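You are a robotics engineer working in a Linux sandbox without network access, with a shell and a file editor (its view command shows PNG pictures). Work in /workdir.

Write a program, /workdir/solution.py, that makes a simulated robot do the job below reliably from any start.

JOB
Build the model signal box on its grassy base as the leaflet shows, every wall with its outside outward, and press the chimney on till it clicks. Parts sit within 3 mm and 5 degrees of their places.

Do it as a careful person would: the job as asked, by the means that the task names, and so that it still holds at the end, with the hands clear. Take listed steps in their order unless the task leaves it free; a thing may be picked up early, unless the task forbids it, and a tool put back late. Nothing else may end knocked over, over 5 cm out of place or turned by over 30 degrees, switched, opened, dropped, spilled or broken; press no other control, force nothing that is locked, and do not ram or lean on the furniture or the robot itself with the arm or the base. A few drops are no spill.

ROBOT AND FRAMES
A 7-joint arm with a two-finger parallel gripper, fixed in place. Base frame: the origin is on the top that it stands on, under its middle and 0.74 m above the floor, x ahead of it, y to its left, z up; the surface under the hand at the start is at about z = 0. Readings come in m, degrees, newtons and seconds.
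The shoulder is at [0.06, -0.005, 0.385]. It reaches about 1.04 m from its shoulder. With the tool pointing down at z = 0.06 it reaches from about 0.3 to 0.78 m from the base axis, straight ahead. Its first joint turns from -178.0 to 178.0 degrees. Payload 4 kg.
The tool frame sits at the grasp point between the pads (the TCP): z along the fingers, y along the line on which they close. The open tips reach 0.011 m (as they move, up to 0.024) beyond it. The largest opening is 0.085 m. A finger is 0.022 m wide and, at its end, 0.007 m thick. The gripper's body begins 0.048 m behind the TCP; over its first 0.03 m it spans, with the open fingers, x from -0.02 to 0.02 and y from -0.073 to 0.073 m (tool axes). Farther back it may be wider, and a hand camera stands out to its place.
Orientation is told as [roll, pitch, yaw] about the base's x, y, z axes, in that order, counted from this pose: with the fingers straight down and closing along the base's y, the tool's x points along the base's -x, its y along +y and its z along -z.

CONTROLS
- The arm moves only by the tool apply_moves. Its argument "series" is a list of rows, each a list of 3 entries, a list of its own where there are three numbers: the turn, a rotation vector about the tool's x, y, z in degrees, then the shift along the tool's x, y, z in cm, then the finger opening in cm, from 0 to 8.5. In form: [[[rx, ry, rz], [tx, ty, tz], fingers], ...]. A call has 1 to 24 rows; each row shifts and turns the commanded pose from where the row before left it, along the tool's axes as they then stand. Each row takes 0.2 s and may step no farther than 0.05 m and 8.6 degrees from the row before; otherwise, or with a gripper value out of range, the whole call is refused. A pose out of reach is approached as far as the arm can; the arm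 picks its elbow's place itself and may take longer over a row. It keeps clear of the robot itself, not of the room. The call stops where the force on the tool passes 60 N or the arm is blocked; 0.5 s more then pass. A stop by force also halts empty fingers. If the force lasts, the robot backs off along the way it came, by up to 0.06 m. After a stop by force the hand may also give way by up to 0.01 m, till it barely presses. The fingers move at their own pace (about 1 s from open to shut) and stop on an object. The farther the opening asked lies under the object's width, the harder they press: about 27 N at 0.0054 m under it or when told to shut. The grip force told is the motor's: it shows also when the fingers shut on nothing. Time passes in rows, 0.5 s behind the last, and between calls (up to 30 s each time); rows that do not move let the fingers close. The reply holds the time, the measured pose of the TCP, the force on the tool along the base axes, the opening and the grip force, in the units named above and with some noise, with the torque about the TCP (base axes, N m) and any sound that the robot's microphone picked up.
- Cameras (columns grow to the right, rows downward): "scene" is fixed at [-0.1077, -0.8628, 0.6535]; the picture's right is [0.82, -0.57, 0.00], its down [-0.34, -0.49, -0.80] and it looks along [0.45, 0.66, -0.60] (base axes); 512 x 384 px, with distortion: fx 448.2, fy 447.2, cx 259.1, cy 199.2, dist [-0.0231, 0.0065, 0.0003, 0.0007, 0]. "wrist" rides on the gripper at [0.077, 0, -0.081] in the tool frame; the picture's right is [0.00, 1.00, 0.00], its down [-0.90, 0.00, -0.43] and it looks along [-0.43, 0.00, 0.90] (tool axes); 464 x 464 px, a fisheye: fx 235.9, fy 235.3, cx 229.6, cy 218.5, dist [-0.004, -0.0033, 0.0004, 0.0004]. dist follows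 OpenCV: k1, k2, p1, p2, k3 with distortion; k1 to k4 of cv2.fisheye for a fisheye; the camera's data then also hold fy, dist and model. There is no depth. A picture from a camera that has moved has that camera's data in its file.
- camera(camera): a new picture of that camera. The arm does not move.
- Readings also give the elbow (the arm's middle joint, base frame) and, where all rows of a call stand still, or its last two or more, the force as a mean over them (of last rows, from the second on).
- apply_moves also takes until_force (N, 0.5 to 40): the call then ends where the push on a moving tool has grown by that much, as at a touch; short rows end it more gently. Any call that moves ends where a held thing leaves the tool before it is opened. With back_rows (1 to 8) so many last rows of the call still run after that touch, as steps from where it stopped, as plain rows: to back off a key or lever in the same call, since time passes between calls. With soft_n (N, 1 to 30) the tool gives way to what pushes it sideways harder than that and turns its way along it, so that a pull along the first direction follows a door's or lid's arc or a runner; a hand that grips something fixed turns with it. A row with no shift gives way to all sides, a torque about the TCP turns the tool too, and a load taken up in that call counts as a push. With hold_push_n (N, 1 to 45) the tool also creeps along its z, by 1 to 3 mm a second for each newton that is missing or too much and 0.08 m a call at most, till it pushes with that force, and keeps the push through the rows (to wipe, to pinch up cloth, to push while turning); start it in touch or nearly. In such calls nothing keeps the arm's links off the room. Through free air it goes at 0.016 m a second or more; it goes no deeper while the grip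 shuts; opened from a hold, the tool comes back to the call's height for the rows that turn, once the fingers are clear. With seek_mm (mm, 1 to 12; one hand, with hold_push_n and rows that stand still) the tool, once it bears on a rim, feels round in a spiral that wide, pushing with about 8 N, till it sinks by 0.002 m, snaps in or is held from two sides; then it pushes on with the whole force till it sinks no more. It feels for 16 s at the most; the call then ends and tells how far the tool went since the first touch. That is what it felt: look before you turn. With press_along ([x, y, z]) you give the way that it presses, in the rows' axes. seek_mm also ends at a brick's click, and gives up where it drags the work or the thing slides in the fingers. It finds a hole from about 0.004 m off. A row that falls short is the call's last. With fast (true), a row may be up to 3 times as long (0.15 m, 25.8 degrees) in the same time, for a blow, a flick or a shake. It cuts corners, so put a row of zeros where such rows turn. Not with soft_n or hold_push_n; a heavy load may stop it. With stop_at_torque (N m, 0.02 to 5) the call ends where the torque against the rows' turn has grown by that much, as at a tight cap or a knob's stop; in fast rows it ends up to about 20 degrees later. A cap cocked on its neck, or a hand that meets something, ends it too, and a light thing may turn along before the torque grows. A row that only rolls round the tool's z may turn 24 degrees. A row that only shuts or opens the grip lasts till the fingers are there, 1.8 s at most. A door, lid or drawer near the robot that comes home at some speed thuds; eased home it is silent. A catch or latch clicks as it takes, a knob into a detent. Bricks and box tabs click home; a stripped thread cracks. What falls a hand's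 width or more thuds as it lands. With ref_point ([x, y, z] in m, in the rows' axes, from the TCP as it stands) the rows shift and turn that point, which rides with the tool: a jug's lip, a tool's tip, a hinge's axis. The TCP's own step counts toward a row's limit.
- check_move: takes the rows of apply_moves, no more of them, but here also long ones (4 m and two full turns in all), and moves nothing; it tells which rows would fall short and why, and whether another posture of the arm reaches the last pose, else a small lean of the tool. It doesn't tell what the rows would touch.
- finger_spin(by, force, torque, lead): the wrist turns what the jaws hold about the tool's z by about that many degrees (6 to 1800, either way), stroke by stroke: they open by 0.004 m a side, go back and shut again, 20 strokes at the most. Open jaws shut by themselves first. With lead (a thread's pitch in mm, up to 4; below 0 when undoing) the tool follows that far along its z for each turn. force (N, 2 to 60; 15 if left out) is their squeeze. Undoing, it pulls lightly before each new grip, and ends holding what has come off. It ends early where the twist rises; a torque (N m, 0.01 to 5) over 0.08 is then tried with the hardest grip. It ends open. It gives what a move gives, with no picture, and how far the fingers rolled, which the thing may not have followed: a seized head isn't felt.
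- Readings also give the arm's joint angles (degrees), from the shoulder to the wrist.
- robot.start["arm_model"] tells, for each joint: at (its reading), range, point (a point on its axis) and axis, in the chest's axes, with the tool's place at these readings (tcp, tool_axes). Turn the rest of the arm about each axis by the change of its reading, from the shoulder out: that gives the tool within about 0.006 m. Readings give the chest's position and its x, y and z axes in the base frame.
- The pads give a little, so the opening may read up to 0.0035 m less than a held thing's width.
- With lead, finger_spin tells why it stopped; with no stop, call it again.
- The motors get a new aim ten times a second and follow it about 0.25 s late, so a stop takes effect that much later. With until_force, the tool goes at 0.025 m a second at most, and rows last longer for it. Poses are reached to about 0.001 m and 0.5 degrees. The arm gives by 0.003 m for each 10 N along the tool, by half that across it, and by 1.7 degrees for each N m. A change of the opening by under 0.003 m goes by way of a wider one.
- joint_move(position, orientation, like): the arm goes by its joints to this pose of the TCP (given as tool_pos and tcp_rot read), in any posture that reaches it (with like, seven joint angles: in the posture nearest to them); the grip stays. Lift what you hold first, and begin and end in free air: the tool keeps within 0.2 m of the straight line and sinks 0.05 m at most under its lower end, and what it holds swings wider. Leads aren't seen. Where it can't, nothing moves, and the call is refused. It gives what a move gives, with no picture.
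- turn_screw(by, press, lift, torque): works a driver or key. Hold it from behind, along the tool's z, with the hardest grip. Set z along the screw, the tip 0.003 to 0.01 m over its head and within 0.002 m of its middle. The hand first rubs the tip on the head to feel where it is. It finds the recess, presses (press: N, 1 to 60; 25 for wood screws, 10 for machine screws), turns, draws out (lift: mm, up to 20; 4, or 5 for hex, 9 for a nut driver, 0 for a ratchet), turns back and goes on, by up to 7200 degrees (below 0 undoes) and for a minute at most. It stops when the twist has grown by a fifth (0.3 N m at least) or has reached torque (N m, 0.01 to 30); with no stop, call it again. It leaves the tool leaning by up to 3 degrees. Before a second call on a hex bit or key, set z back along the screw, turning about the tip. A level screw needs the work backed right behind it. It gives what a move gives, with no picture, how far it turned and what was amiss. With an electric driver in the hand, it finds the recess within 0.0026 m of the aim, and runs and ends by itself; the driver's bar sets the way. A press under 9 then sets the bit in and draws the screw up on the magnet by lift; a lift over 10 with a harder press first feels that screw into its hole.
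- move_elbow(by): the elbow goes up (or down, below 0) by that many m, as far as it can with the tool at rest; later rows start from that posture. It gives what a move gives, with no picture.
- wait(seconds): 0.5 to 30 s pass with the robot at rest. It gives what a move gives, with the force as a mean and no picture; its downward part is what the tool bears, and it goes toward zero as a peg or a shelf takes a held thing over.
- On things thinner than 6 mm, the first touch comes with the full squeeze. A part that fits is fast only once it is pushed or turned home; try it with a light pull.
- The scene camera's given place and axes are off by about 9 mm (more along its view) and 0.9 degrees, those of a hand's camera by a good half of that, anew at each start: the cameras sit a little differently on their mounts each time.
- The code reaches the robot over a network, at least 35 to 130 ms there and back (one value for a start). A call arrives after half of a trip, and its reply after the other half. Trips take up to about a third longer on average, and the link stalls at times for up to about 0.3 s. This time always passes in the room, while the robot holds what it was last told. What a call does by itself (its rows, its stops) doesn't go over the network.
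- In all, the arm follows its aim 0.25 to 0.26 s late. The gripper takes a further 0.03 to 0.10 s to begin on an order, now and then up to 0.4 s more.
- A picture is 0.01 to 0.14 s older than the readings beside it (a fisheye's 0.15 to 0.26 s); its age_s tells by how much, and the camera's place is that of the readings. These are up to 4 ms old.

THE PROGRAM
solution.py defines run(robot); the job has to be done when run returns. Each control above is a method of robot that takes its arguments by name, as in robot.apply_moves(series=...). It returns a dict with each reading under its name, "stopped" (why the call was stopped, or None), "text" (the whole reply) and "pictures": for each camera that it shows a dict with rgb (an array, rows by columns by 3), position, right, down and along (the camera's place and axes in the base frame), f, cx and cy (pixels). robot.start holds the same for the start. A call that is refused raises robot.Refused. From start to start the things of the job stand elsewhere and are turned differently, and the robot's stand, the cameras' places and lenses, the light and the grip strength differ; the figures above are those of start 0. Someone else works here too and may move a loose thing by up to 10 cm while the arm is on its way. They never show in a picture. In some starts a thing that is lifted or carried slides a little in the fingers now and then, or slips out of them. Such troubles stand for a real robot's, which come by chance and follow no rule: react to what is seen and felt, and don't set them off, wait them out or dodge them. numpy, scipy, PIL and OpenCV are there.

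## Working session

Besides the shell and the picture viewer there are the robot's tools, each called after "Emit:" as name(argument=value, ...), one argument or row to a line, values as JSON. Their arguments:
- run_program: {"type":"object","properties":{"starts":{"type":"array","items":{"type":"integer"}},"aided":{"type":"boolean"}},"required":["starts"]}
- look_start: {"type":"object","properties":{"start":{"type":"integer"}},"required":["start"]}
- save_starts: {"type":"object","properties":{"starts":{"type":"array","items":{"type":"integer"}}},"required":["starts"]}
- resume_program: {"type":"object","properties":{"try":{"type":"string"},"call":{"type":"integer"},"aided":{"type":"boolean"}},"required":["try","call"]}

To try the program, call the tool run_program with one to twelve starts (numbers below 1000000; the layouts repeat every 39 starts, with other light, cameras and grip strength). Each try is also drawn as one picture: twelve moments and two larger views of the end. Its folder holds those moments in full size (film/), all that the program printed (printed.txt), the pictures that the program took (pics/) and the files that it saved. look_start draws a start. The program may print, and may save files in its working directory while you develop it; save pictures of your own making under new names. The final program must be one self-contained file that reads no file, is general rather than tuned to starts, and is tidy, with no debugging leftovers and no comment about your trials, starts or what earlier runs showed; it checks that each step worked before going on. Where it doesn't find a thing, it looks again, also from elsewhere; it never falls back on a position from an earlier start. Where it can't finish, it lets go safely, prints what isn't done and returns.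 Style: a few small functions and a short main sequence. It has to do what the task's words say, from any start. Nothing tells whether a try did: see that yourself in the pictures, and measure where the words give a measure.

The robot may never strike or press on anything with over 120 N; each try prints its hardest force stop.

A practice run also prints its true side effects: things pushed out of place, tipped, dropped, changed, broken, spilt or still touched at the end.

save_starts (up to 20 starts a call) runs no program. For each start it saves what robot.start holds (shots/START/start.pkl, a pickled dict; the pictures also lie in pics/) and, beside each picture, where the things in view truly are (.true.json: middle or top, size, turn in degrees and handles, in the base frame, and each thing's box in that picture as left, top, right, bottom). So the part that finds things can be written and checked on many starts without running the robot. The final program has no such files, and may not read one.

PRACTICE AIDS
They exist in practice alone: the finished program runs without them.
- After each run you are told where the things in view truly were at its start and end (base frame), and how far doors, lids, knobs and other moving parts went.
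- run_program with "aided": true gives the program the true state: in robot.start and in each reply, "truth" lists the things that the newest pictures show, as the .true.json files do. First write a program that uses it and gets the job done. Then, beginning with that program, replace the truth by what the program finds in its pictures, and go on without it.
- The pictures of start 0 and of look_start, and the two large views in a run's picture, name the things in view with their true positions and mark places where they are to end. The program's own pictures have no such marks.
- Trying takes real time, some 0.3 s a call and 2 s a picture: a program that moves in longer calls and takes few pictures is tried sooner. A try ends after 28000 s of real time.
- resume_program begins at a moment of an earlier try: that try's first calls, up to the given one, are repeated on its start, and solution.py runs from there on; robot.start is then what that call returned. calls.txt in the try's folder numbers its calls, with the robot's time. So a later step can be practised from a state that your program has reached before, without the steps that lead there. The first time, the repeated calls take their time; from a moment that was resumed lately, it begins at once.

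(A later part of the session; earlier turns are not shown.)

View /workdir/runs/031_start197/film.png

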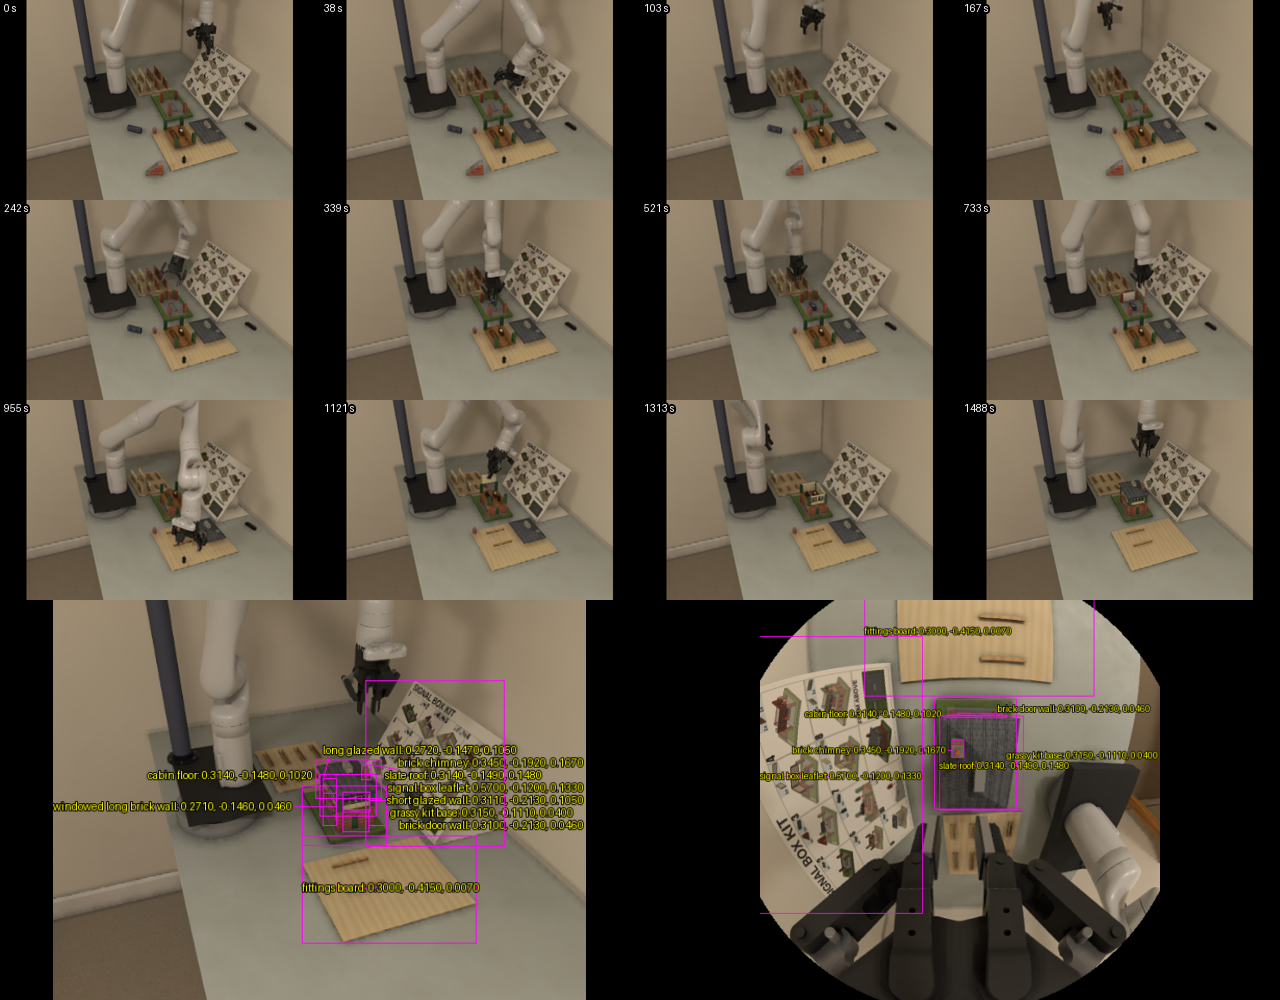

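Emit:
run_program(
  starts=[207,208,209,210,211,212,213,214,215,216,217,218],
)

```text
start 207: the program ran to its end; ended at 1091 s after 631 calls; force stops 0; side effects: none; picture: runs/032_start207/film.png
truly, at the start (base frame, m): grassy kit base middle [0.306, -0.064, 0.04], turned -93.0 degrees; windowed long brick wall middle [0.311, 0.286, 0.034], turned -90.0 degrees; plain long brick wall middle [0.363, 0.286, 0.034], turned -90.0 degrees; plain short brick wall middle [0.311, 0.15, 0.034], turned -90.0 degrees; brick door wall middle [0.363, 0.15, 0.034], turned -90.0 degrees; long glazed wall middle [0.207, 0.286, 0.031], turned -90.0 degrees; long boarded wall middle [0.259, 0.286, 0.031], turned -90.0 degrees; boarded door wall middle [0.207, 0.15, 0.031], turned -90.0 degrees; short glazed wall middle [0.259, 0.15, 0.031], turned -90.0 degrees; locking frame middle [0.072, -0.494, 0.013], turned -48.0 degrees; cabin floor middle [0.374, -0.545, 0.031], turned -177.0 degrees; lever frame middle [0.219, -0.309, 0.02], turned 37.0 degrees; round stove middle [0.292, -0.226, 0.018], turned 47.0 degrees; slate roof middle [0.37, -0.317, 0.03], turned -7.0 degrees; brick staircase middle [0.08, -0.308, 0.031], turned -158.0 degrees; brick chimney middle [0.252, -0.241, 0.024], turned 109.0 degrees
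truly, at the end (base frame, m): grassy kit base middle [0.306, -0.064, 0.04], turned -93.0 degrees; windowed long brick wall middle [0.263, -0.098, 0.046], turned -93.0 degrees; brick door wall middle [0.301, -0.164, 0.046], turned -3.0 degrees; short glazed wall middle [0.301, -0.165, 0.105], turned -3.0 degrees; cabin floor middle [0.304, -0.1, 0.102], turned -93.0 degrees; slate roof middle [0.304, -0.101, 0.148], turned -93.0 degrees; brick chimney middle [0.334, -0.144, 0.167], turned 87.0 degrees; signal box leaflet middle [0.57, -0.07, 0.133], turned -90.0 degrees; fittings board middle [0.3, -0.365, 0.007], turned -90.0 degrees

start 208: the program ran to its end; ended at 1063 s after 630 calls; force stops 0; side effects: none; picture: runs/032_start208/film.png
truly, at the start (base frame, m): grassy kit base middle [0.304, -0.125, 0.04], turned -94.0 degrees; windowed long brick wall middle [0.311, 0.236, 0.034], turned -90.0 degrees; plain long brick wall middle [0.363, 0.236, 0.034], turned -90.0 degrees; plain short brick wall middle [0.311, 0.1, 0.034], turned -90.0 degrees; brick door wall middle [0.363, 0.1, 0.034], turned -90.0 degrees; long glazed wall middle [0.207, 0.236, 0.031], turned -90.0 degrees; long boarded wall middle [0.259, 0.236, 0.031], turned -90.0 degrees; boarded door wall middle [0.207, 0.1, 0.031], turned -90.0 degrees; short glazed wall middle [0.259, 0.1, 0.031], turned -90.0 degrees; locking frame middle [0.164, -0.362, 0.019], turned -94.0 degrees; cabin floor middle [0.252, -0.37, 0.041], turned -90.0 degrees; lever frame middle [0.075, -0.439, 0.014], turned 165.0 degrees; round stove middle [0.272, -0.499, 0.024], turned -65.0 degrees; slate roof middle [0.393, -0.375, 0.03], turned -90.0 degrees; brick staircase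 middle [0.071, -0.51, 0.031], turned -18.0 degrees; brick chimney middle [0.142, -0.222, 0.018], turned 97.0 degrees
truly, at the end (base frame, m): grassy kit base middle [0.304, -0.125, 0.04], turned -94.0 degrees; windowed long brick wall middle [0.259, -0.157, 0.046], turned -94.0 degrees; brick door wall middle [0.297, -0.226, 0.046], turned -4.0 degrees; long glazed wall middle [0.26, -0.158, 0.105], turned -94.0 degrees; short glazed wall middle [0.297, -0.226, 0.105], turned -4.0 degrees; cabin floor middle [0.302, -0.161, 0.102], turned -94.0 degrees; slate roof middle [0.302, -0.162, 0.148], turned -94.0 degrees; brick chimney middle [0.331, -0.206, 0.167], turned 86.0 degrees; signal box leaflet middle [0.57, -0.12, 0.133], turned -90.0 degrees; fittings board middle [0.3, -0.415, 0.007], turned -90.0 degrees

start 209: the program ran to its end; ended at 1214 s after 729 calls; force stops 0; side effects: none; picture: runs/032_start209/film.png
truly, at the start (base frame, m): grassy kit base middle [0.278, -0.17, 0.04], turned 92.0 degrees; windowed long brick wall middle [0.311, 0.186, 0.034], turned -90.0 degrees; plain long brick wall middle [0.363, 0.186, 0.034], turned -90.0 degrees; plain short brick wall middle [0.311, 0.05, 0.034], turned -90.0 degrees; brick door wall middle [0.363, 0.05, 0.034], turned -90.0 degrees; long glazed wall middle [0.207, 0.186, 0.031], turned -90.0 degrees; long boarded wall middle [0.259, 0.186, 0.031], turned -90.0 degrees; boarded door wall middle [0.207, 0.05, 0.031], turned -90.0 degrees; short glazed wall middle [0.259, 0.05, 0.031], turned -90.0 degrees; locking frame middle [0.07, -0.499, 0.013], turned 27.0 degrees; cabin floor middle [0.223, -0.465, 0.041], turned -32.0 degrees; lever frame middle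 [0.25, -0.66, 0.014], turned -33.0 degrees; round stove middle [0.486, -0.639, 0.018], turned -89.0 degrees; slate roof middle [0.432, -0.521, 0.03], turned -80.0 degrees; brick staircase middle [0.139, -0.356, 0.037], turned -1.0 degrees; brick chimney middle [0.091, -0.563, 0.018], turned 10.0 degrees
truly, at the end (base frame, m): grassy kit base middle [0.278, -0.171, 0.04], turned 92.0 degrees; plain long brick wall middle [0.234, -0.136, 0.046], turned -88.0 degrees; plain short brick wall middle [0.279, -0.2, 0.046], turned 2.0 degrees; long boarded wall middle [0.235, -0.136, 0.105], turned -88.0 degrees; boarded door wall middle [0.279, -0.2, 0.105], turned 2.0 degrees; cabin floor middle [0.276, -0.134, 0.102], turned 92.0 degrees; slate roof middle [0.276, -0.134, 0.148], turned 92.0 degrees; brick staircase middle [0.269, -0.247, 0.049], turned 92.0 degrees; brick chimney middle [0.243, -0.093, 0.167], turned 92.0 degrees; slotted wall board middle [0.285, 0.13, 0.008], turned -90.0 degrees; signal box leaflet middle [0.536, -0.085, 0.133], turned -91.0 degrees

start 210: the program ran to its end; ended at 996 s after 582 calls; force stops 0; side effects: none; picture: runs/032_start210/film.png
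truly, at the start (base frame, m): grassy kit base middle [0.313, 0.068, 0.04], turned -94.0 degrees; windowed long brick wall middle [0.311, 0.436, 0.034], turned -90.0 degrees; plain long brick wall middle [0.363, 0.436, 0.034], turned -90.0 degrees; plain short brick wall middle [0.311, 0.3, 0.034], turned -90.0 degrees; brick door wall middle [0.363, 0.3, 0.034], turned -90.0 degrees; long glazed wall middle [0.207, 0.436, 0.031], turned -90.0 degrees; long boarded wall middle [0.259, 0.436, 0.031], turned -90.0 degrees; boarded door wall middle [0.207, 0.3, 0.031], turned -90.0 degrees; short glazed wall middle [0.259, 0.3, 0.031], turned -90.0 degrees; cabin floor middle [0.273, -0.179, 0.041], turned -95.0 degrees; round stove middle [0.397, -0.337, 0.024], turned -24.0 degrees; slate roof middle [0.504, -0.229, 0.024], turned -91.0 degrees; brick staircase middle [0.382, -0.193, 0.037], turned -156.0 degrees; brick chimney middle [0.446, -0.072, 0.018], turned -89.0 degrees; slotted wall board middle [0.285, 0.38, 0.008], turned -90.0 degrees; signal box leaflet middle [0.57, 0.08, 0.133], turned -90.0 degrees
truly, at the end (base frame, m): grassy kit base middle [0.313, 0.068, 0.04], turned -94.0 degrees; windowed long brick wall middle [0.269, 0.036, 0.046], turned -94.0 degrees; plain short brick wall middle [0.315, 0.097, 0.046], turned 176.0 degrees; long glazed wall middle [0.269, 0.035, 0.105], turned -95.0 degrees; boarded door wall middle [0.316, 0.097, 0.105], turned 176.0 degrees; cabin floor middle [0.311, 0.032, 0.102], turned -94.0 degrees; slate roof middle [0.312, 0.032, 0.148], turned -95.0 degrees; brick staircase middle [0.331, 0.143, 0.049], turned -94.0 degrees; brick chimney middle [0.341, -0.012, 0.167], turned -5.0 degrees; signal box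 leaflet middle [0.57, 0.08, 0.133], turned -90.0 degrees; fittings board middle [0.3, -0.215, 0.007], turned -90.0 degrees

start 211: the program ran to its end; ended at 1102 s after 621 calls; force stops 0; side effects: none; picture: runs/032_start211/film.png
truly, at the start (base frame, m): grassy kit base middle [0.317, -0.107, 0.04], turned -84.0 degrees; windowed long brick wall middle [0.311, 0.236, 0.034], turned -90.0 degrees; plain long brick wall middle [0.363, 0.236, 0.034], turned -90.0 degrees; plain short brick wall middle [0.311, 0.1, 0.034], turned -90.0 degrees; brick door wall middle [0.363, 0.1, 0.034], turned -90.0 degrees; long glazed wall middle [0.207, 0.236, 0.031], turned -90.0 degrees; long boarded wall middle [0.259, 0.236, 0.031], turned -90.0 degrees; boarded door wall middle [0.207, 0.1, 0.031], turned -90.0 degrees; short glazed wall middle [0.259, 0.1, 0.031], turned -90.0 degrees; locking frame middle [0.132, -0.453, 0.015], turned -88.0 degrees; cabin floor middle [0.162, -0.328, 0.036], turned 1.0 degrees; lever frame middle [0.311, -0.652, 0.014], turned 58.0 degrees; round stove middle [0.502, -0.414, 0.018], turned 25.0 degrees; slate roof middle [0.393, -0.375, 0.03], turned -90.0 degrees; brick staircase middle [0.23, -0.561, 0.034], turned -25.0 degrees; brick chimney middle [0.531, -0.452, 0.018], turned -51.0 degrees
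truly, at the end (base frame, m): grassy kit base middle [0.317, -0.107, 0.04], turned -84.0 degrees; windowed long brick wall middle [0.279, -0.148, 0.046], turned -84.0 degrees; plain long brick wall middle [0.362, -0.138, 0.046], turned 96.0 degrees; brick door wall middle [0.327, -0.207, 0.046], turned 5.0 degrees; long glazed wall middle [0.28, -0.148, 0.105], turned -84.0 degrees; short glazed wall middle [0.328, -0.208, 0.105], turned 6.0 degrees; cabin floor middle [0.321, -0.143, 0.102], turned -84.0 degrees; slate roof middle [0.321, -0.144, 0.148], turned -84.0 degrees; brick staircase middle [0.321, -0.03, 0.049], turned -84.0 degrees; brick chimney middle [0.357, -0.182, 0.167], turned 6.0 degrees; signal box leaflet middle [0.568, -0.128, 0.133], turned -90.0 degrees; fittings board middle [0.3, -0.415, 0.007], turned -90.0 degrees

start 212: the program ran to its end; ended at 1248 s after 719 calls; force stops 0; side effects: none; picture: runs/032_start212/film.png
truly, at the start (base frame, m): grassy kit base middle [0.295, 0.08, 0.04], turned -90.0 degrees; windowed long brick wall middle [0.311, 0.436, 0.034], turned -90.0 degrees; plain long brick wall middle [0.363, 0.436, 0.034], turned -90.0 degrees; plain short brick wall middle [0.311, 0.3, 0.034], turned -90.0 degrees; brick door wall middle [0.363, 0.3, 0.034], turned -90.0 degrees; long glazed wall middle [0.207, 0.436, 0.031], turned -90.0 degrees; long boarded wall middle [0.259, 0.436, 0.031], turned -90.0 degrees; boarded door wall middle [0.207, 0.3, 0.031], turned -90.0 degrees; short glazed wall middle [0.259, 0.3, 0.031], turned -90.0 degrees; locking frame middle [0.164, -0.227, 0.019], turned 47.0 degrees; cabin floor middle [0.306, -0.175, 0.04], turned -34.0 degrees;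 lever frame middle [0.137, -0.097, 0.019], turned 30.0 degrees; round stove middle [0.423, -0.078, 0.018], turned -70.0 degrees; slate roof middle [0.534, -0.293, 0.024], turned 89.0 degrees; brick staircase middle [0.413, 0.006, 0.031], turned 85.0 degrees; brick chimney middle [0.359, -0.41, 0.018], turned -140.0 degrees
truly, at the end (base frame, m): grassy kit base middle [0.295, 0.08, 0.04], turned -90.0 degrees; windowed long brick wall middle [0.253, 0.044, 0.046], turned -90.0 degrees; plain long brick wall middle [0.337, 0.045, 0.046], turned 90.0 degrees; brick door wall middle [0.295, -0.021, 0.046], turned 0.0 degrees; long glazed wall middle [0.253, 0.045, 0.105], turned -90.0 degrees; short glazed wall middle [0.295, -0.021, 0.105], turned 0.0 degrees; cabin floor middle [0.295, 0.044, 0.102], turned -90.0 degrees; slate roof middle [0.295, 0.044, 0.148], turned -90.0 degrees; brick staircase middle [0.307, 0.157, 0.049], turned -90.0 degrees; brick chimney middle [0.327, 0.002, 0.167], turned -90.0 degrees; signal box leaflet middle [0.57, 0.08, 0.133], turned -90.0 degrees; fittings board middle [0.288, -0.226, 0.007], turned -94.0 degrees

start 213: the program ran to its end; ended at 1312 s after 758 calls; force stops 0; side effects: none; picture: runs/032_start213/film.png
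truly, at the start (base frame, m): grassy kit base middle [0.365, -0.013, 0.04], turned -94.0 degrees; windowed long brick wall middle [0.311, 0.336, 0.034], turned -90.0 degrees; plain long brick wall middle [0.363, 0.336, 0.034], turned -90.0 degrees; plain short brick wall middle [0.311, 0.2, 0.034], turned -90.0 degrees; brick door wall middle [0.363, 0.2, 0.034], turned -90.0 degrees; long glazed wall middle [0.207, 0.336, 0.031], turned -90.0 degrees; long boarded wall middle [0.259, 0.336, 0.031], turned -90.0 degrees; boarded door wall middle [0.207, 0.2, 0.031], turned -90.0 degrees; short glazed wall middle [0.259, 0.2, 0.031], turned -90.0 degrees; locking frame middle [0.091, -0.465, 0.013], turned 7.0 degrees; cabin floor middle [0.273, -0.302, 0.04], turned -160.0 degrees; lever frame middle [0.056, -0.25, 0.014], turned -44.0 degrees; round stove middle [0.069, -0.332, 0.018], turned -7.0 degrees; slate roof middle [0.474, -0.316, 0.029], turned 176.0 degrees; brick staircase middle [0.102, -0.287, 0.011], turned -61.0 degrees; brick chimney middle [0.324, -0.491, 0.018], turned -127.0 degrees
truly, at the end (base frame, m): grassy kit base middle [0.365, -0.013, 0.04], turned -94.0 degrees; windowed long brick wall middle [0.321, -0.046, 0.046], turned -94.0 degrees; brick door wall middle [0.357, -0.114, 0.046], turned -4.0 degrees; long glazed wall middle [0.322, -0.046, 0.105], turned -94.0 degrees; short glazed wall middle [0.358, -0.114, 0.105], turned -4.0 degrees; cabin floor middle [0.363, -0.05, 0.102], turned -94.0 degrees; slate roof middle [0.365, -0.05, 0.148], turned -95.0 degrees; brick chimney middle [0.393, -0.095, 0.167], turned -4.0 degrees; signal box leaflet middle [0.57, -0.02, 0.133], turned -90.0 degrees; fittings board middle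 [0.3, -0.315, 0.007], turned -90.0 degrees

start 214: the program ran to its end; ended at 1333 s after 748 calls; force stops 0; side effects: none; picture: runs/032_start214/film.png
truly, at the start (base frame, m): grassy kit base middle [0.323, -0.108, 0.04], turned -94.0 degrees; windowed long brick wall middle [0.311, 0.236, 0.034], turned -90.0 degrees; plain long brick wall middle [0.363, 0.236, 0.034], turned -90.0 degrees; plain short brick wall middle [0.311, 0.1, 0.034], turned -90.0 degrees; brick door wall middle [0.363, 0.1, 0.034], turned -90.0 degrees; long glazed wall middle [0.207, 0.236, 0.031], turned -90.0 degrees; long boarded wall middle [0.259, 0.236, 0.031], turned -90.0 degrees; boarded door wall middle [0.207, 0.1, 0.031], turned -90.0 degrees; short glazed wall middle [0.259, 0.1, 0.031], turned -90.0 degrees; locking frame middle [0.178, -0.216, 0.013], turned -67.0 degrees; cabin floor middle [0.082, -0.347, 0.031], turned 81.0 degrees; lever frame middle [0.392, -0.617, 0.014], turned -6.0 degrees; round stove middle [0.247, -0.479, 0.024], turned 148.0 degrees; slate roof middle [0.389, -0.386, 0.03], turned -90.0 degrees; brick staircase middle [0.194, -0.081, 0.031], turned 79.0 degrees; brick chimney middle [0.417, -0.545, 0.024], turned -88.0 degrees
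truly, at the end (base frame, m): grassy kit base middle [0.324, -0.109, 0.04], turned -94.0 degrees; windowed long brick wall middle [0.279, -0.142, 0.046], turned -94.0 degrees; plain long brick wall middle [0.363, -0.148, 0.046], turned 86.0 degrees; brick door wall middle [0.317, -0.21, 0.046], turned -4.0 degrees; long glazed wall middle [0.28, -0.142, 0.105], turned -94.0 degrees; short glazed wall middle [0.318, -0.209, 0.105], turned -4.0 degrees; cabin floor middle [0.322, -0.145, 0.102], turned -94.0 degrees; slate roof middle [0.322, -0.145, 0.148], turned -94.0 degrees; brick staircase middle [0.34, -0.033, 0.049], turned -94.0 degrees; brick chimney middle [0.351, -0.189, 0.167], turned -4.0 degrees; signal box leaflet middle [0.565, -0.068, 0.133], turned -90.0 degrees; fittings board middle [0.296, -0.425, 0.007], turned -90.0 degrees
long boarded wall: it has slipped

start 215: the simulator could not run this start; take another

start 216: the program ran to its end; ended at 1281 s after 749 calls; force stops 0; side effects: none; picture: runs/032_start216/film.png
truly, at the start (base frame, m): grassy kit base middle [0.276, -0.125, 0.04], turned 92.0 degrees; windowed long brick wall middle [0.311, 0.236, 0.034], turned -90.0 degrees; plain long brick wall middle [0.363, 0.236, 0.034], turned -90.0 degrees; plain short brick wall middle [0.311, 0.1, 0.034], turned -90.0 degrees; brick door wall middle [0.363, 0.1, 0.034], turned -90.0 degrees; long glazed wall middle [0.207, 0.236, 0.031], turned -90.0 degrees; long boarded wall middle [0.259, 0.236, 0.031], turned -90.0 degrees; boarded door wall middle [0.207, 0.1, 0.031], turned -90.0 degrees; short glazed wall middle [0.259, 0.1, 0.031], turned -90.0 degrees; locking frame middle [0.075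, -0.467, 0.013], turned -97.0 degrees; cabin floor middle [0.252, -0.37, 0.041], turned -90.0 degrees; lever frame middle [0.497, -0.396, 0.014], turned -97.0 degrees; round stove middle [0.407, -0.645, 0.018], turned -165.0 degrees; slate roof middle [0.393, -0.375, 0.03], turned -90.0 degrees; brick staircase middle [0.21, -0.581, 0.031], turned 159.0 degrees; brick chimney middle [0.467, -0.507, 0.018], turned 145.0 degrees
truly, at the end (base frame, m): grassy kit base middle [0.276, -0.125, 0.04], turned 92.0 degrees; plain long brick wall middle [0.233, -0.091, 0.046], turned -88.0 degrees; brick door wall middle [0.272, -0.025, 0.046], turned -178.0 degrees; short glazed wall middle [0.272, -0.024, 0.105], turned -178.0 degrees; cabin floor middle [0.275, -0.089, 0.102], turned 92.0 degrees; slate roof middle [0.276, -0.09, 0.148], turned 92.0 degrees; brick staircase middle [0.268, -0.203, 0.049], turned 92.0 degrees; brick chimney middle [0.242, -0.049, 0.167], turned -88.0 degrees; slotted wall board middle [0.284, 0.18, 0.008], turned -90.0 degrees; signal box leaflet middle [0.57, -0.12, 0.133], turned -90.0 degrees
brick door wall: it jams

start 217: the program ran to its end; ended at 1097 s after 611 calls; force stops 0; side effects: none; picture: runs/032_start217/film.png
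truly, at the start (base frame, m): grassy kit base middle [0.297, -0.083, 0.04], turned -86.0 degrees; windowed long brick wall middle [0.301, 0.266, 0.034], turned -87.0 degrees; plain long brick wall middle [0.353, 0.269, 0.034], turned -87.0 degrees; plain short brick wall middle [0.308, 0.13, 0.034], turned -87.0 degrees; brick door wall middle [0.36, 0.133, 0.034], turned -87.0 degrees; long glazed wall middle [0.197, 0.261, 0.031], turned -87.0 degrees; long boarded wall middle [0.249, 0.263, 0.031], turned -87.0 degrees; boarded door wall middle [0.204, 0.125, 0.031], turned -87.0 degrees; short glazed wall middle [0.256, 0.127, 0.031], turned -87.0 degrees; locking frame middle [0.151, -0.244, 0.019], turned -92.0 degrees; cabin floor middle [0.265, -0.416, 0.038], turned 66.0 degrees; lever frame middle [0.307, -0.573, 0.014], turned 64.0 degrees; round stove middle [0.432, -0.481, 0.024], turned 77.0 degrees; slate roof middle [0.469, -0.364, 0.029], turned -176.0 degrees; brick staircase middle [0.072, -0.508, 0.031], turned -24.0 degrees; brick chimney middle [0.574, -0.495, 0.018], turned -48.0 degrees
truly, at the end (base frame, m): grassy kit base middle [0.297, -0.083, 0.04], turned -86.0 degrees; windowed long brick wall middle [0.256, -0.122, 0.046], turned -86.0 degrees; plain long brick wall middle [0.341, -0.116, 0.046], turned 93.0 degrees; brick door wall middle [0.302, -0.183, 0.046], turned 3.0 degrees; long glazed wall middle [0.257, -0.121, 0.105], turned -86.0 degrees; short glazed wall middle [0.303, -0.183, 0.105], turned 4.0 degrees; cabin floor middle [0.299, -0.118, 0.102], turned -86.0 degrees; slate roof middle [0.3, -0.117, 0.148], turned -86.0 degrees; brick staircase middle [0.303, -0.006, 0.049], turned -86.0 degrees; brick chimney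 middle [0.335, -0.157, 0.167], turned 4.0 degrees; signal box leaflet middle [0.526, 0.057, 0.133], turned -91.0 degrees; fittings board middle [0.3, -0.365, 0.007], turned -90.0 degrees
plain long wall: it has slipped

start 218: the program ran to its end; ended at 1096 s after 628 calls; force stops 0; side effects: none; picture: runs/032_start218/film.png
truly, at the start (base frame, m): grassy kit base middle [0.302, -0.16, 0.04], turned -86.0 degrees; windowed long brick wall middle [0.311, 0.186, 0.034], turned -90.0 degrees; plain long brick wall middle [0.363, 0.186, 0.034], turned -90.0 degrees; plain short brick wall middle [0.311, 0.05, 0.034], turned -90.0 degrees; brick door wall middle [0.363, 0.05, 0.034], turned -90.0 degrees; long glazed wall middle [0.207, 0.186, 0.031], turned -90.0 degrees; long boarded wall middle [0.259, 0.186, 0.031], turned -90.0 degrees; boarded door wall middle [0.207, 0.05, 0.031], turned -90.0 degrees; short glazed wall middle [0.259, 0.05, 0.031], turned -90.0 degrees; locking frame middle [0.184, -0.594, 0.019], turned 75.0 degrees; cabin floor middle [0.237, -0.367, 0.041], turned -5.0 degrees; lever frame middle [0.504, -0.651, 0.014], turned 83.0 degrees; round stove middle [0.418, -0.266, 0.018], turned -61.0 degrees; slate roof middle [0.35, -0.652, 0.027], turned -88.0 degrees; brick staircase middle [0.071, -0.561, 0.031], turned 8.0 degrees; brick chimney middle [0.249, -0.496, 0.024], turned -9.0 degrees
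truly, at the end (base frame, m): grassy kit base middle [0.302, -0.16, 0.04], turned -86.0 degrees; windowed long brick wall middle [0.262, -0.198, 0.046], turned -86.0 degrees; plain long brick wall middle [0.346, -0.193, 0.046], turned 94.0 degrees; brick door wall middle [0.309, -0.261, 0.046], turned 4.0 degrees; long glazed wall middle [0.263, -0.199, 0.105], turned -86.0 degrees; short glazed wall middle [0.309, -0.261, 0.105], turned 4.0 degrees; cabin floor middle [0.305, -0.196, 0.102], turned -86.0 degrees; slate roof middle [0.305, -0.197, 0.148], turned -87.0 degrees; brick staircase middle [0.308, -0.083, 0.049], turned -86.0 degrees; brick chimney middle [0.339, -0.237, 0.167], turned 93.0 degrees; signal box leaflet middle [0.57, -0.17, 0.133], turned -90.0 degrees; fittings board middle [0.3, -0.465, 0.007], turned -90.0 degrees
```

```bash
cd /workdir; ls -d runs/032*; ls runs/032_start207/pics | head -6; ls runs/032_start207/pics | wc -l; cat $(ls runs/032_start207/pics/*.json | sed -n 5p)
```

```text
runs/032_start207
runs/032_start208
runs/032_start209
runs/032_start210
runs/032_start211
runs/032_start212
runs/032_start213
runs/032_start214
runs/032_start215
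runs/032_start216
runs/032_start217
runs/032_start218
000_scene.json
000_scene.png
000_wrist.json
000_wrist.png
005_wrist.json
005_wrist.png
160
{"position": [0.0568, -0.4254, 0.4037], "right": [-0.1729, 0.985, 0.0031], "down": [0.8886, 0.1546, 0.4318], "along": [0.4249, 0.0774, -0.902], "f": 235.9, "cx": 229.6, "cy": 218.5, "fy": 235.3, "dist": [-0.004, -0.0033, 0.0004, 0.0004], "model": "fisheye", "age_s": 0.223}
```

```bash
cd /workdir; md5sum solution.py final_031.py; ls; ls runs | tail -30; ls src; cat lib.py
```

```text
d18b8d7274a2e09ca7e245833e09691a  solution.py
d18b8d7274a2e09ca7e245833e09691a  final_031.py
_all.py
arm.py
ba.py
base.py
build.sh
cal0.pkl
colfit.py
colours.py
colplot.py
dev1.py
dev2.py
dev3.py
dev_common.py
dev_drop.py
dev_resume.py
dev_x.py
dims.py
drops.py
e1.py
e2.py
e3.py
e4.py
e5.py
ed.py
final_031.py
final_truth.py
held.py
j7.npy
j7.py
lay.py
lg.sh
lib.py
look.py
mont.py
mounts8.pkl
moved.py
o1
o2
ori3_25:1.pkl
ori3_25:16.pkl
ori_25:16.pkl
ori_25:30.pkl
ori_eval.py
ori_eval3.py
ortho.py
pics
runs
scan_24_1.pkl
scan_24_21.pkl
scan_eval.py
scan_wall.py
shots
show_wall.py
slides.py
snug_24:1.pkl
snug_24:21.pkl
snug_eval.py
snugb_24:1.pkl
snugb_24:21.pkl
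solution.py
src
src_old4
src_old5
src_old6
src_old7
src_old8
src_old9
start0
t.py
t2.py
test_brick.py
test_case.py
test_close.py
test_fallen.py
test_find.py
test_host.py
test_lying.py
test_orient.py
test_orient2.py
test_orient3.py
test_plan.py
test_snug.py
test_snug2.py
test_wall.py
tex.pkl
tex.py
tex2.py
topmap.py
track.py
v_fallen.py
wall_err.py
why.py
worlds8.pkl
030_start182
030_start183
030_start185
030_start187
030_start189
030_start193
031_start195
031_start196
031_start197
031_start198
031_start199
031_start200
031_start201
031_start202
031_start203
031_start204
031_start205
031_start206
032_start207
032_start208
032_start209
032_start210
032_start211
032_start212
032_start213
032_start214
032_start215
032_start216
032_start217
032_start218
10_geom.py
20_models.py
30_view.py
32_colour.py
35_edges.py
37_find.py
50_arm.py
60_plan.py
70_work.py
import os; os.environ['OMP_NUM_THREADS']='1'; os.environ['OPENBLAS_NUM_THREADS']='1'
import glob,pickle,time,sys,json,re
exec(compile(''.join(open(f).read() for f in sorted(glob.glob('/workdir/src/*.py'))),'/workdir/_all.py','exec'))
open('/workdir/_all.py','w').write(''.join(open(f).read() for f in sorted(glob.glob('/workdir/src/*.py'))))
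from base import load,save,grid,cat,bright,rot_of,camR,start,truth
np.set_printoptions(suppress=True,linewidth=200,precision=2)
cv2.setNumThreads(1)
def wire(view,things,im=None,z=2,col=(0,255,255)):
    im=bright(cv2.resize(view.rgb,None,fx=z,fy=z,interpolation=cv2.INTER_CUBIC)) if im is None else im
    for S,T in things:
        eye=moved(inv(T),view.camera[None,:3,3])[0]; P,tan,f,g=S.edges; up=S.planes[:,:3]@eye+S.planes[:,3]>0
        keep=(up[f]!=up[g])|(up[f]&((S.planes[f,:3]*S.planes[g,:3]).sum(1)<0.88)); P=P[keep]
        if not len(P): continue
        P=P[S.cast(eye,unit(P-eye))[0]>norm(P-eye,axis=1)-0.3]
        for u in (view.project(moved(T,P))+.5)*z-.5:
            if np.abs(u).max()<5000: cv2.circle(im,tuple(np.round(u).astype(int)),0 if z<3 else 1,col,-1)
    return im
def loadview(f):
    d=load(f); p=dict(d['picture']); p['rgb']=cv2.imdecode(p['png'],1)
    v=View(p,d['tool'],d['opening'],[(SHAPES[k],T) for k,T in d.get('load',[])]); v.d=d
    return v
TRUE_NAMES={'grassy kit base':'base','windowed long brick wall':'windowed wall','plain long brick wall':'plain long wall','plain short brick wall':'plain short wall','cabin floor':'floor','round stove':'stove','slate roof':'roof','brick staircase':'staircase','brick chimney':'chimney','signal box leaflet':'leaflet'}
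def true_world(things):
    w={}
    for t in things:
        n=TRUE_NAMES.get(t['name'],t['name'])
        if n not in SHAPES: continue
        w[n]=pose(np.array(t['centre'])*1000,z=t['yaw'])@pose(-SHAPES[n].middle)
    return w
def crop(view,shape,T,n=300,things=None,pad=10):
    uv=view.project(moved(T,shape.corners)); lo,hi=uv.min(0)-pad,uv.max(0)+pad; z=n/(hi-lo).max(); mid=(lo+hi)/2
    A=np.array([[z,0,n/2-z*mid[0]],[0,z,n/2-z*mid[1]]]); im=bright(cv2.warpAffine(view.rgb,A,(n,n),flags=cv2.INTER_CUBIC))
    for S,T in things if things is not None else [(shape,T)]:
        eye=moved(inv(T),view.camera[None,:3,3])[0]; P,tan,f,g=S.edges; up=S.planes[:,:3]@eye+S.planes[:,3]>0
        keep=(up[f]!=up[g])|(up[f]&((S.planes[f,:3]*S.planes[g,:3]).sum(1)<0.88)); P=P[keep]
        if not len(P): continue
        P=P[S.cast(eye,unit(P-eye))[0]>norm(P-eye,axis=1)-0.3]
        for u in view.project(moved(T,P))@A[:,:2].T+A[:,2]:
            if np.abs(u).max()<5000: cv2.circle(im,tuple(np.round(u).astype(int)),1 if z>4 else 0,(0,255,255),-1)
    return im
log=lambda *a:None
def true_of(v,name):
    for t in v.d['truth'] or []:
        if TRUE_NAMES.get(t['name'],t['name'])==name: return t
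def run_view(run,s,i):
    v=loadview(f'/workdir/runs/{run:03d}_start{s}/v{i:03d}.pkl'); View.mount=v.d['mount']
    f=f'/workdir/runs/{run:03d}_start{s}/w{i:03d}.pkl'
    v.w=pickle.load(open(f,'rb')) if os.path.exists(f) else None
    return v
def label(im,t): cv2.putText(im,t,(4,14),0,.45,(255,255,0),1); return im
def sub(f,a,b):
    s=open(f).read(); assert s.count(a)==1,(f,a,s.count(a)); open(f,'w').write(s.replace(a,b))
```

```bash
cd /workdir; wc -l src/*
```

```text
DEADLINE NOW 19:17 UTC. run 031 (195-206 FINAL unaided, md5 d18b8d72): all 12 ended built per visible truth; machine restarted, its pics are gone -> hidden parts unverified
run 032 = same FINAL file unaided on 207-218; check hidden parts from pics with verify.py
  138 src/10_geom.py
  136 src/20_models.py
   56 src/30_view.py
  138 src/32_colour.py
   70 src/35_edges.py
  170 src/37_find.py
  201 src/50_arm.py
  260 src/60_plan.py
  457 src/70_work.py
 1626 total
```

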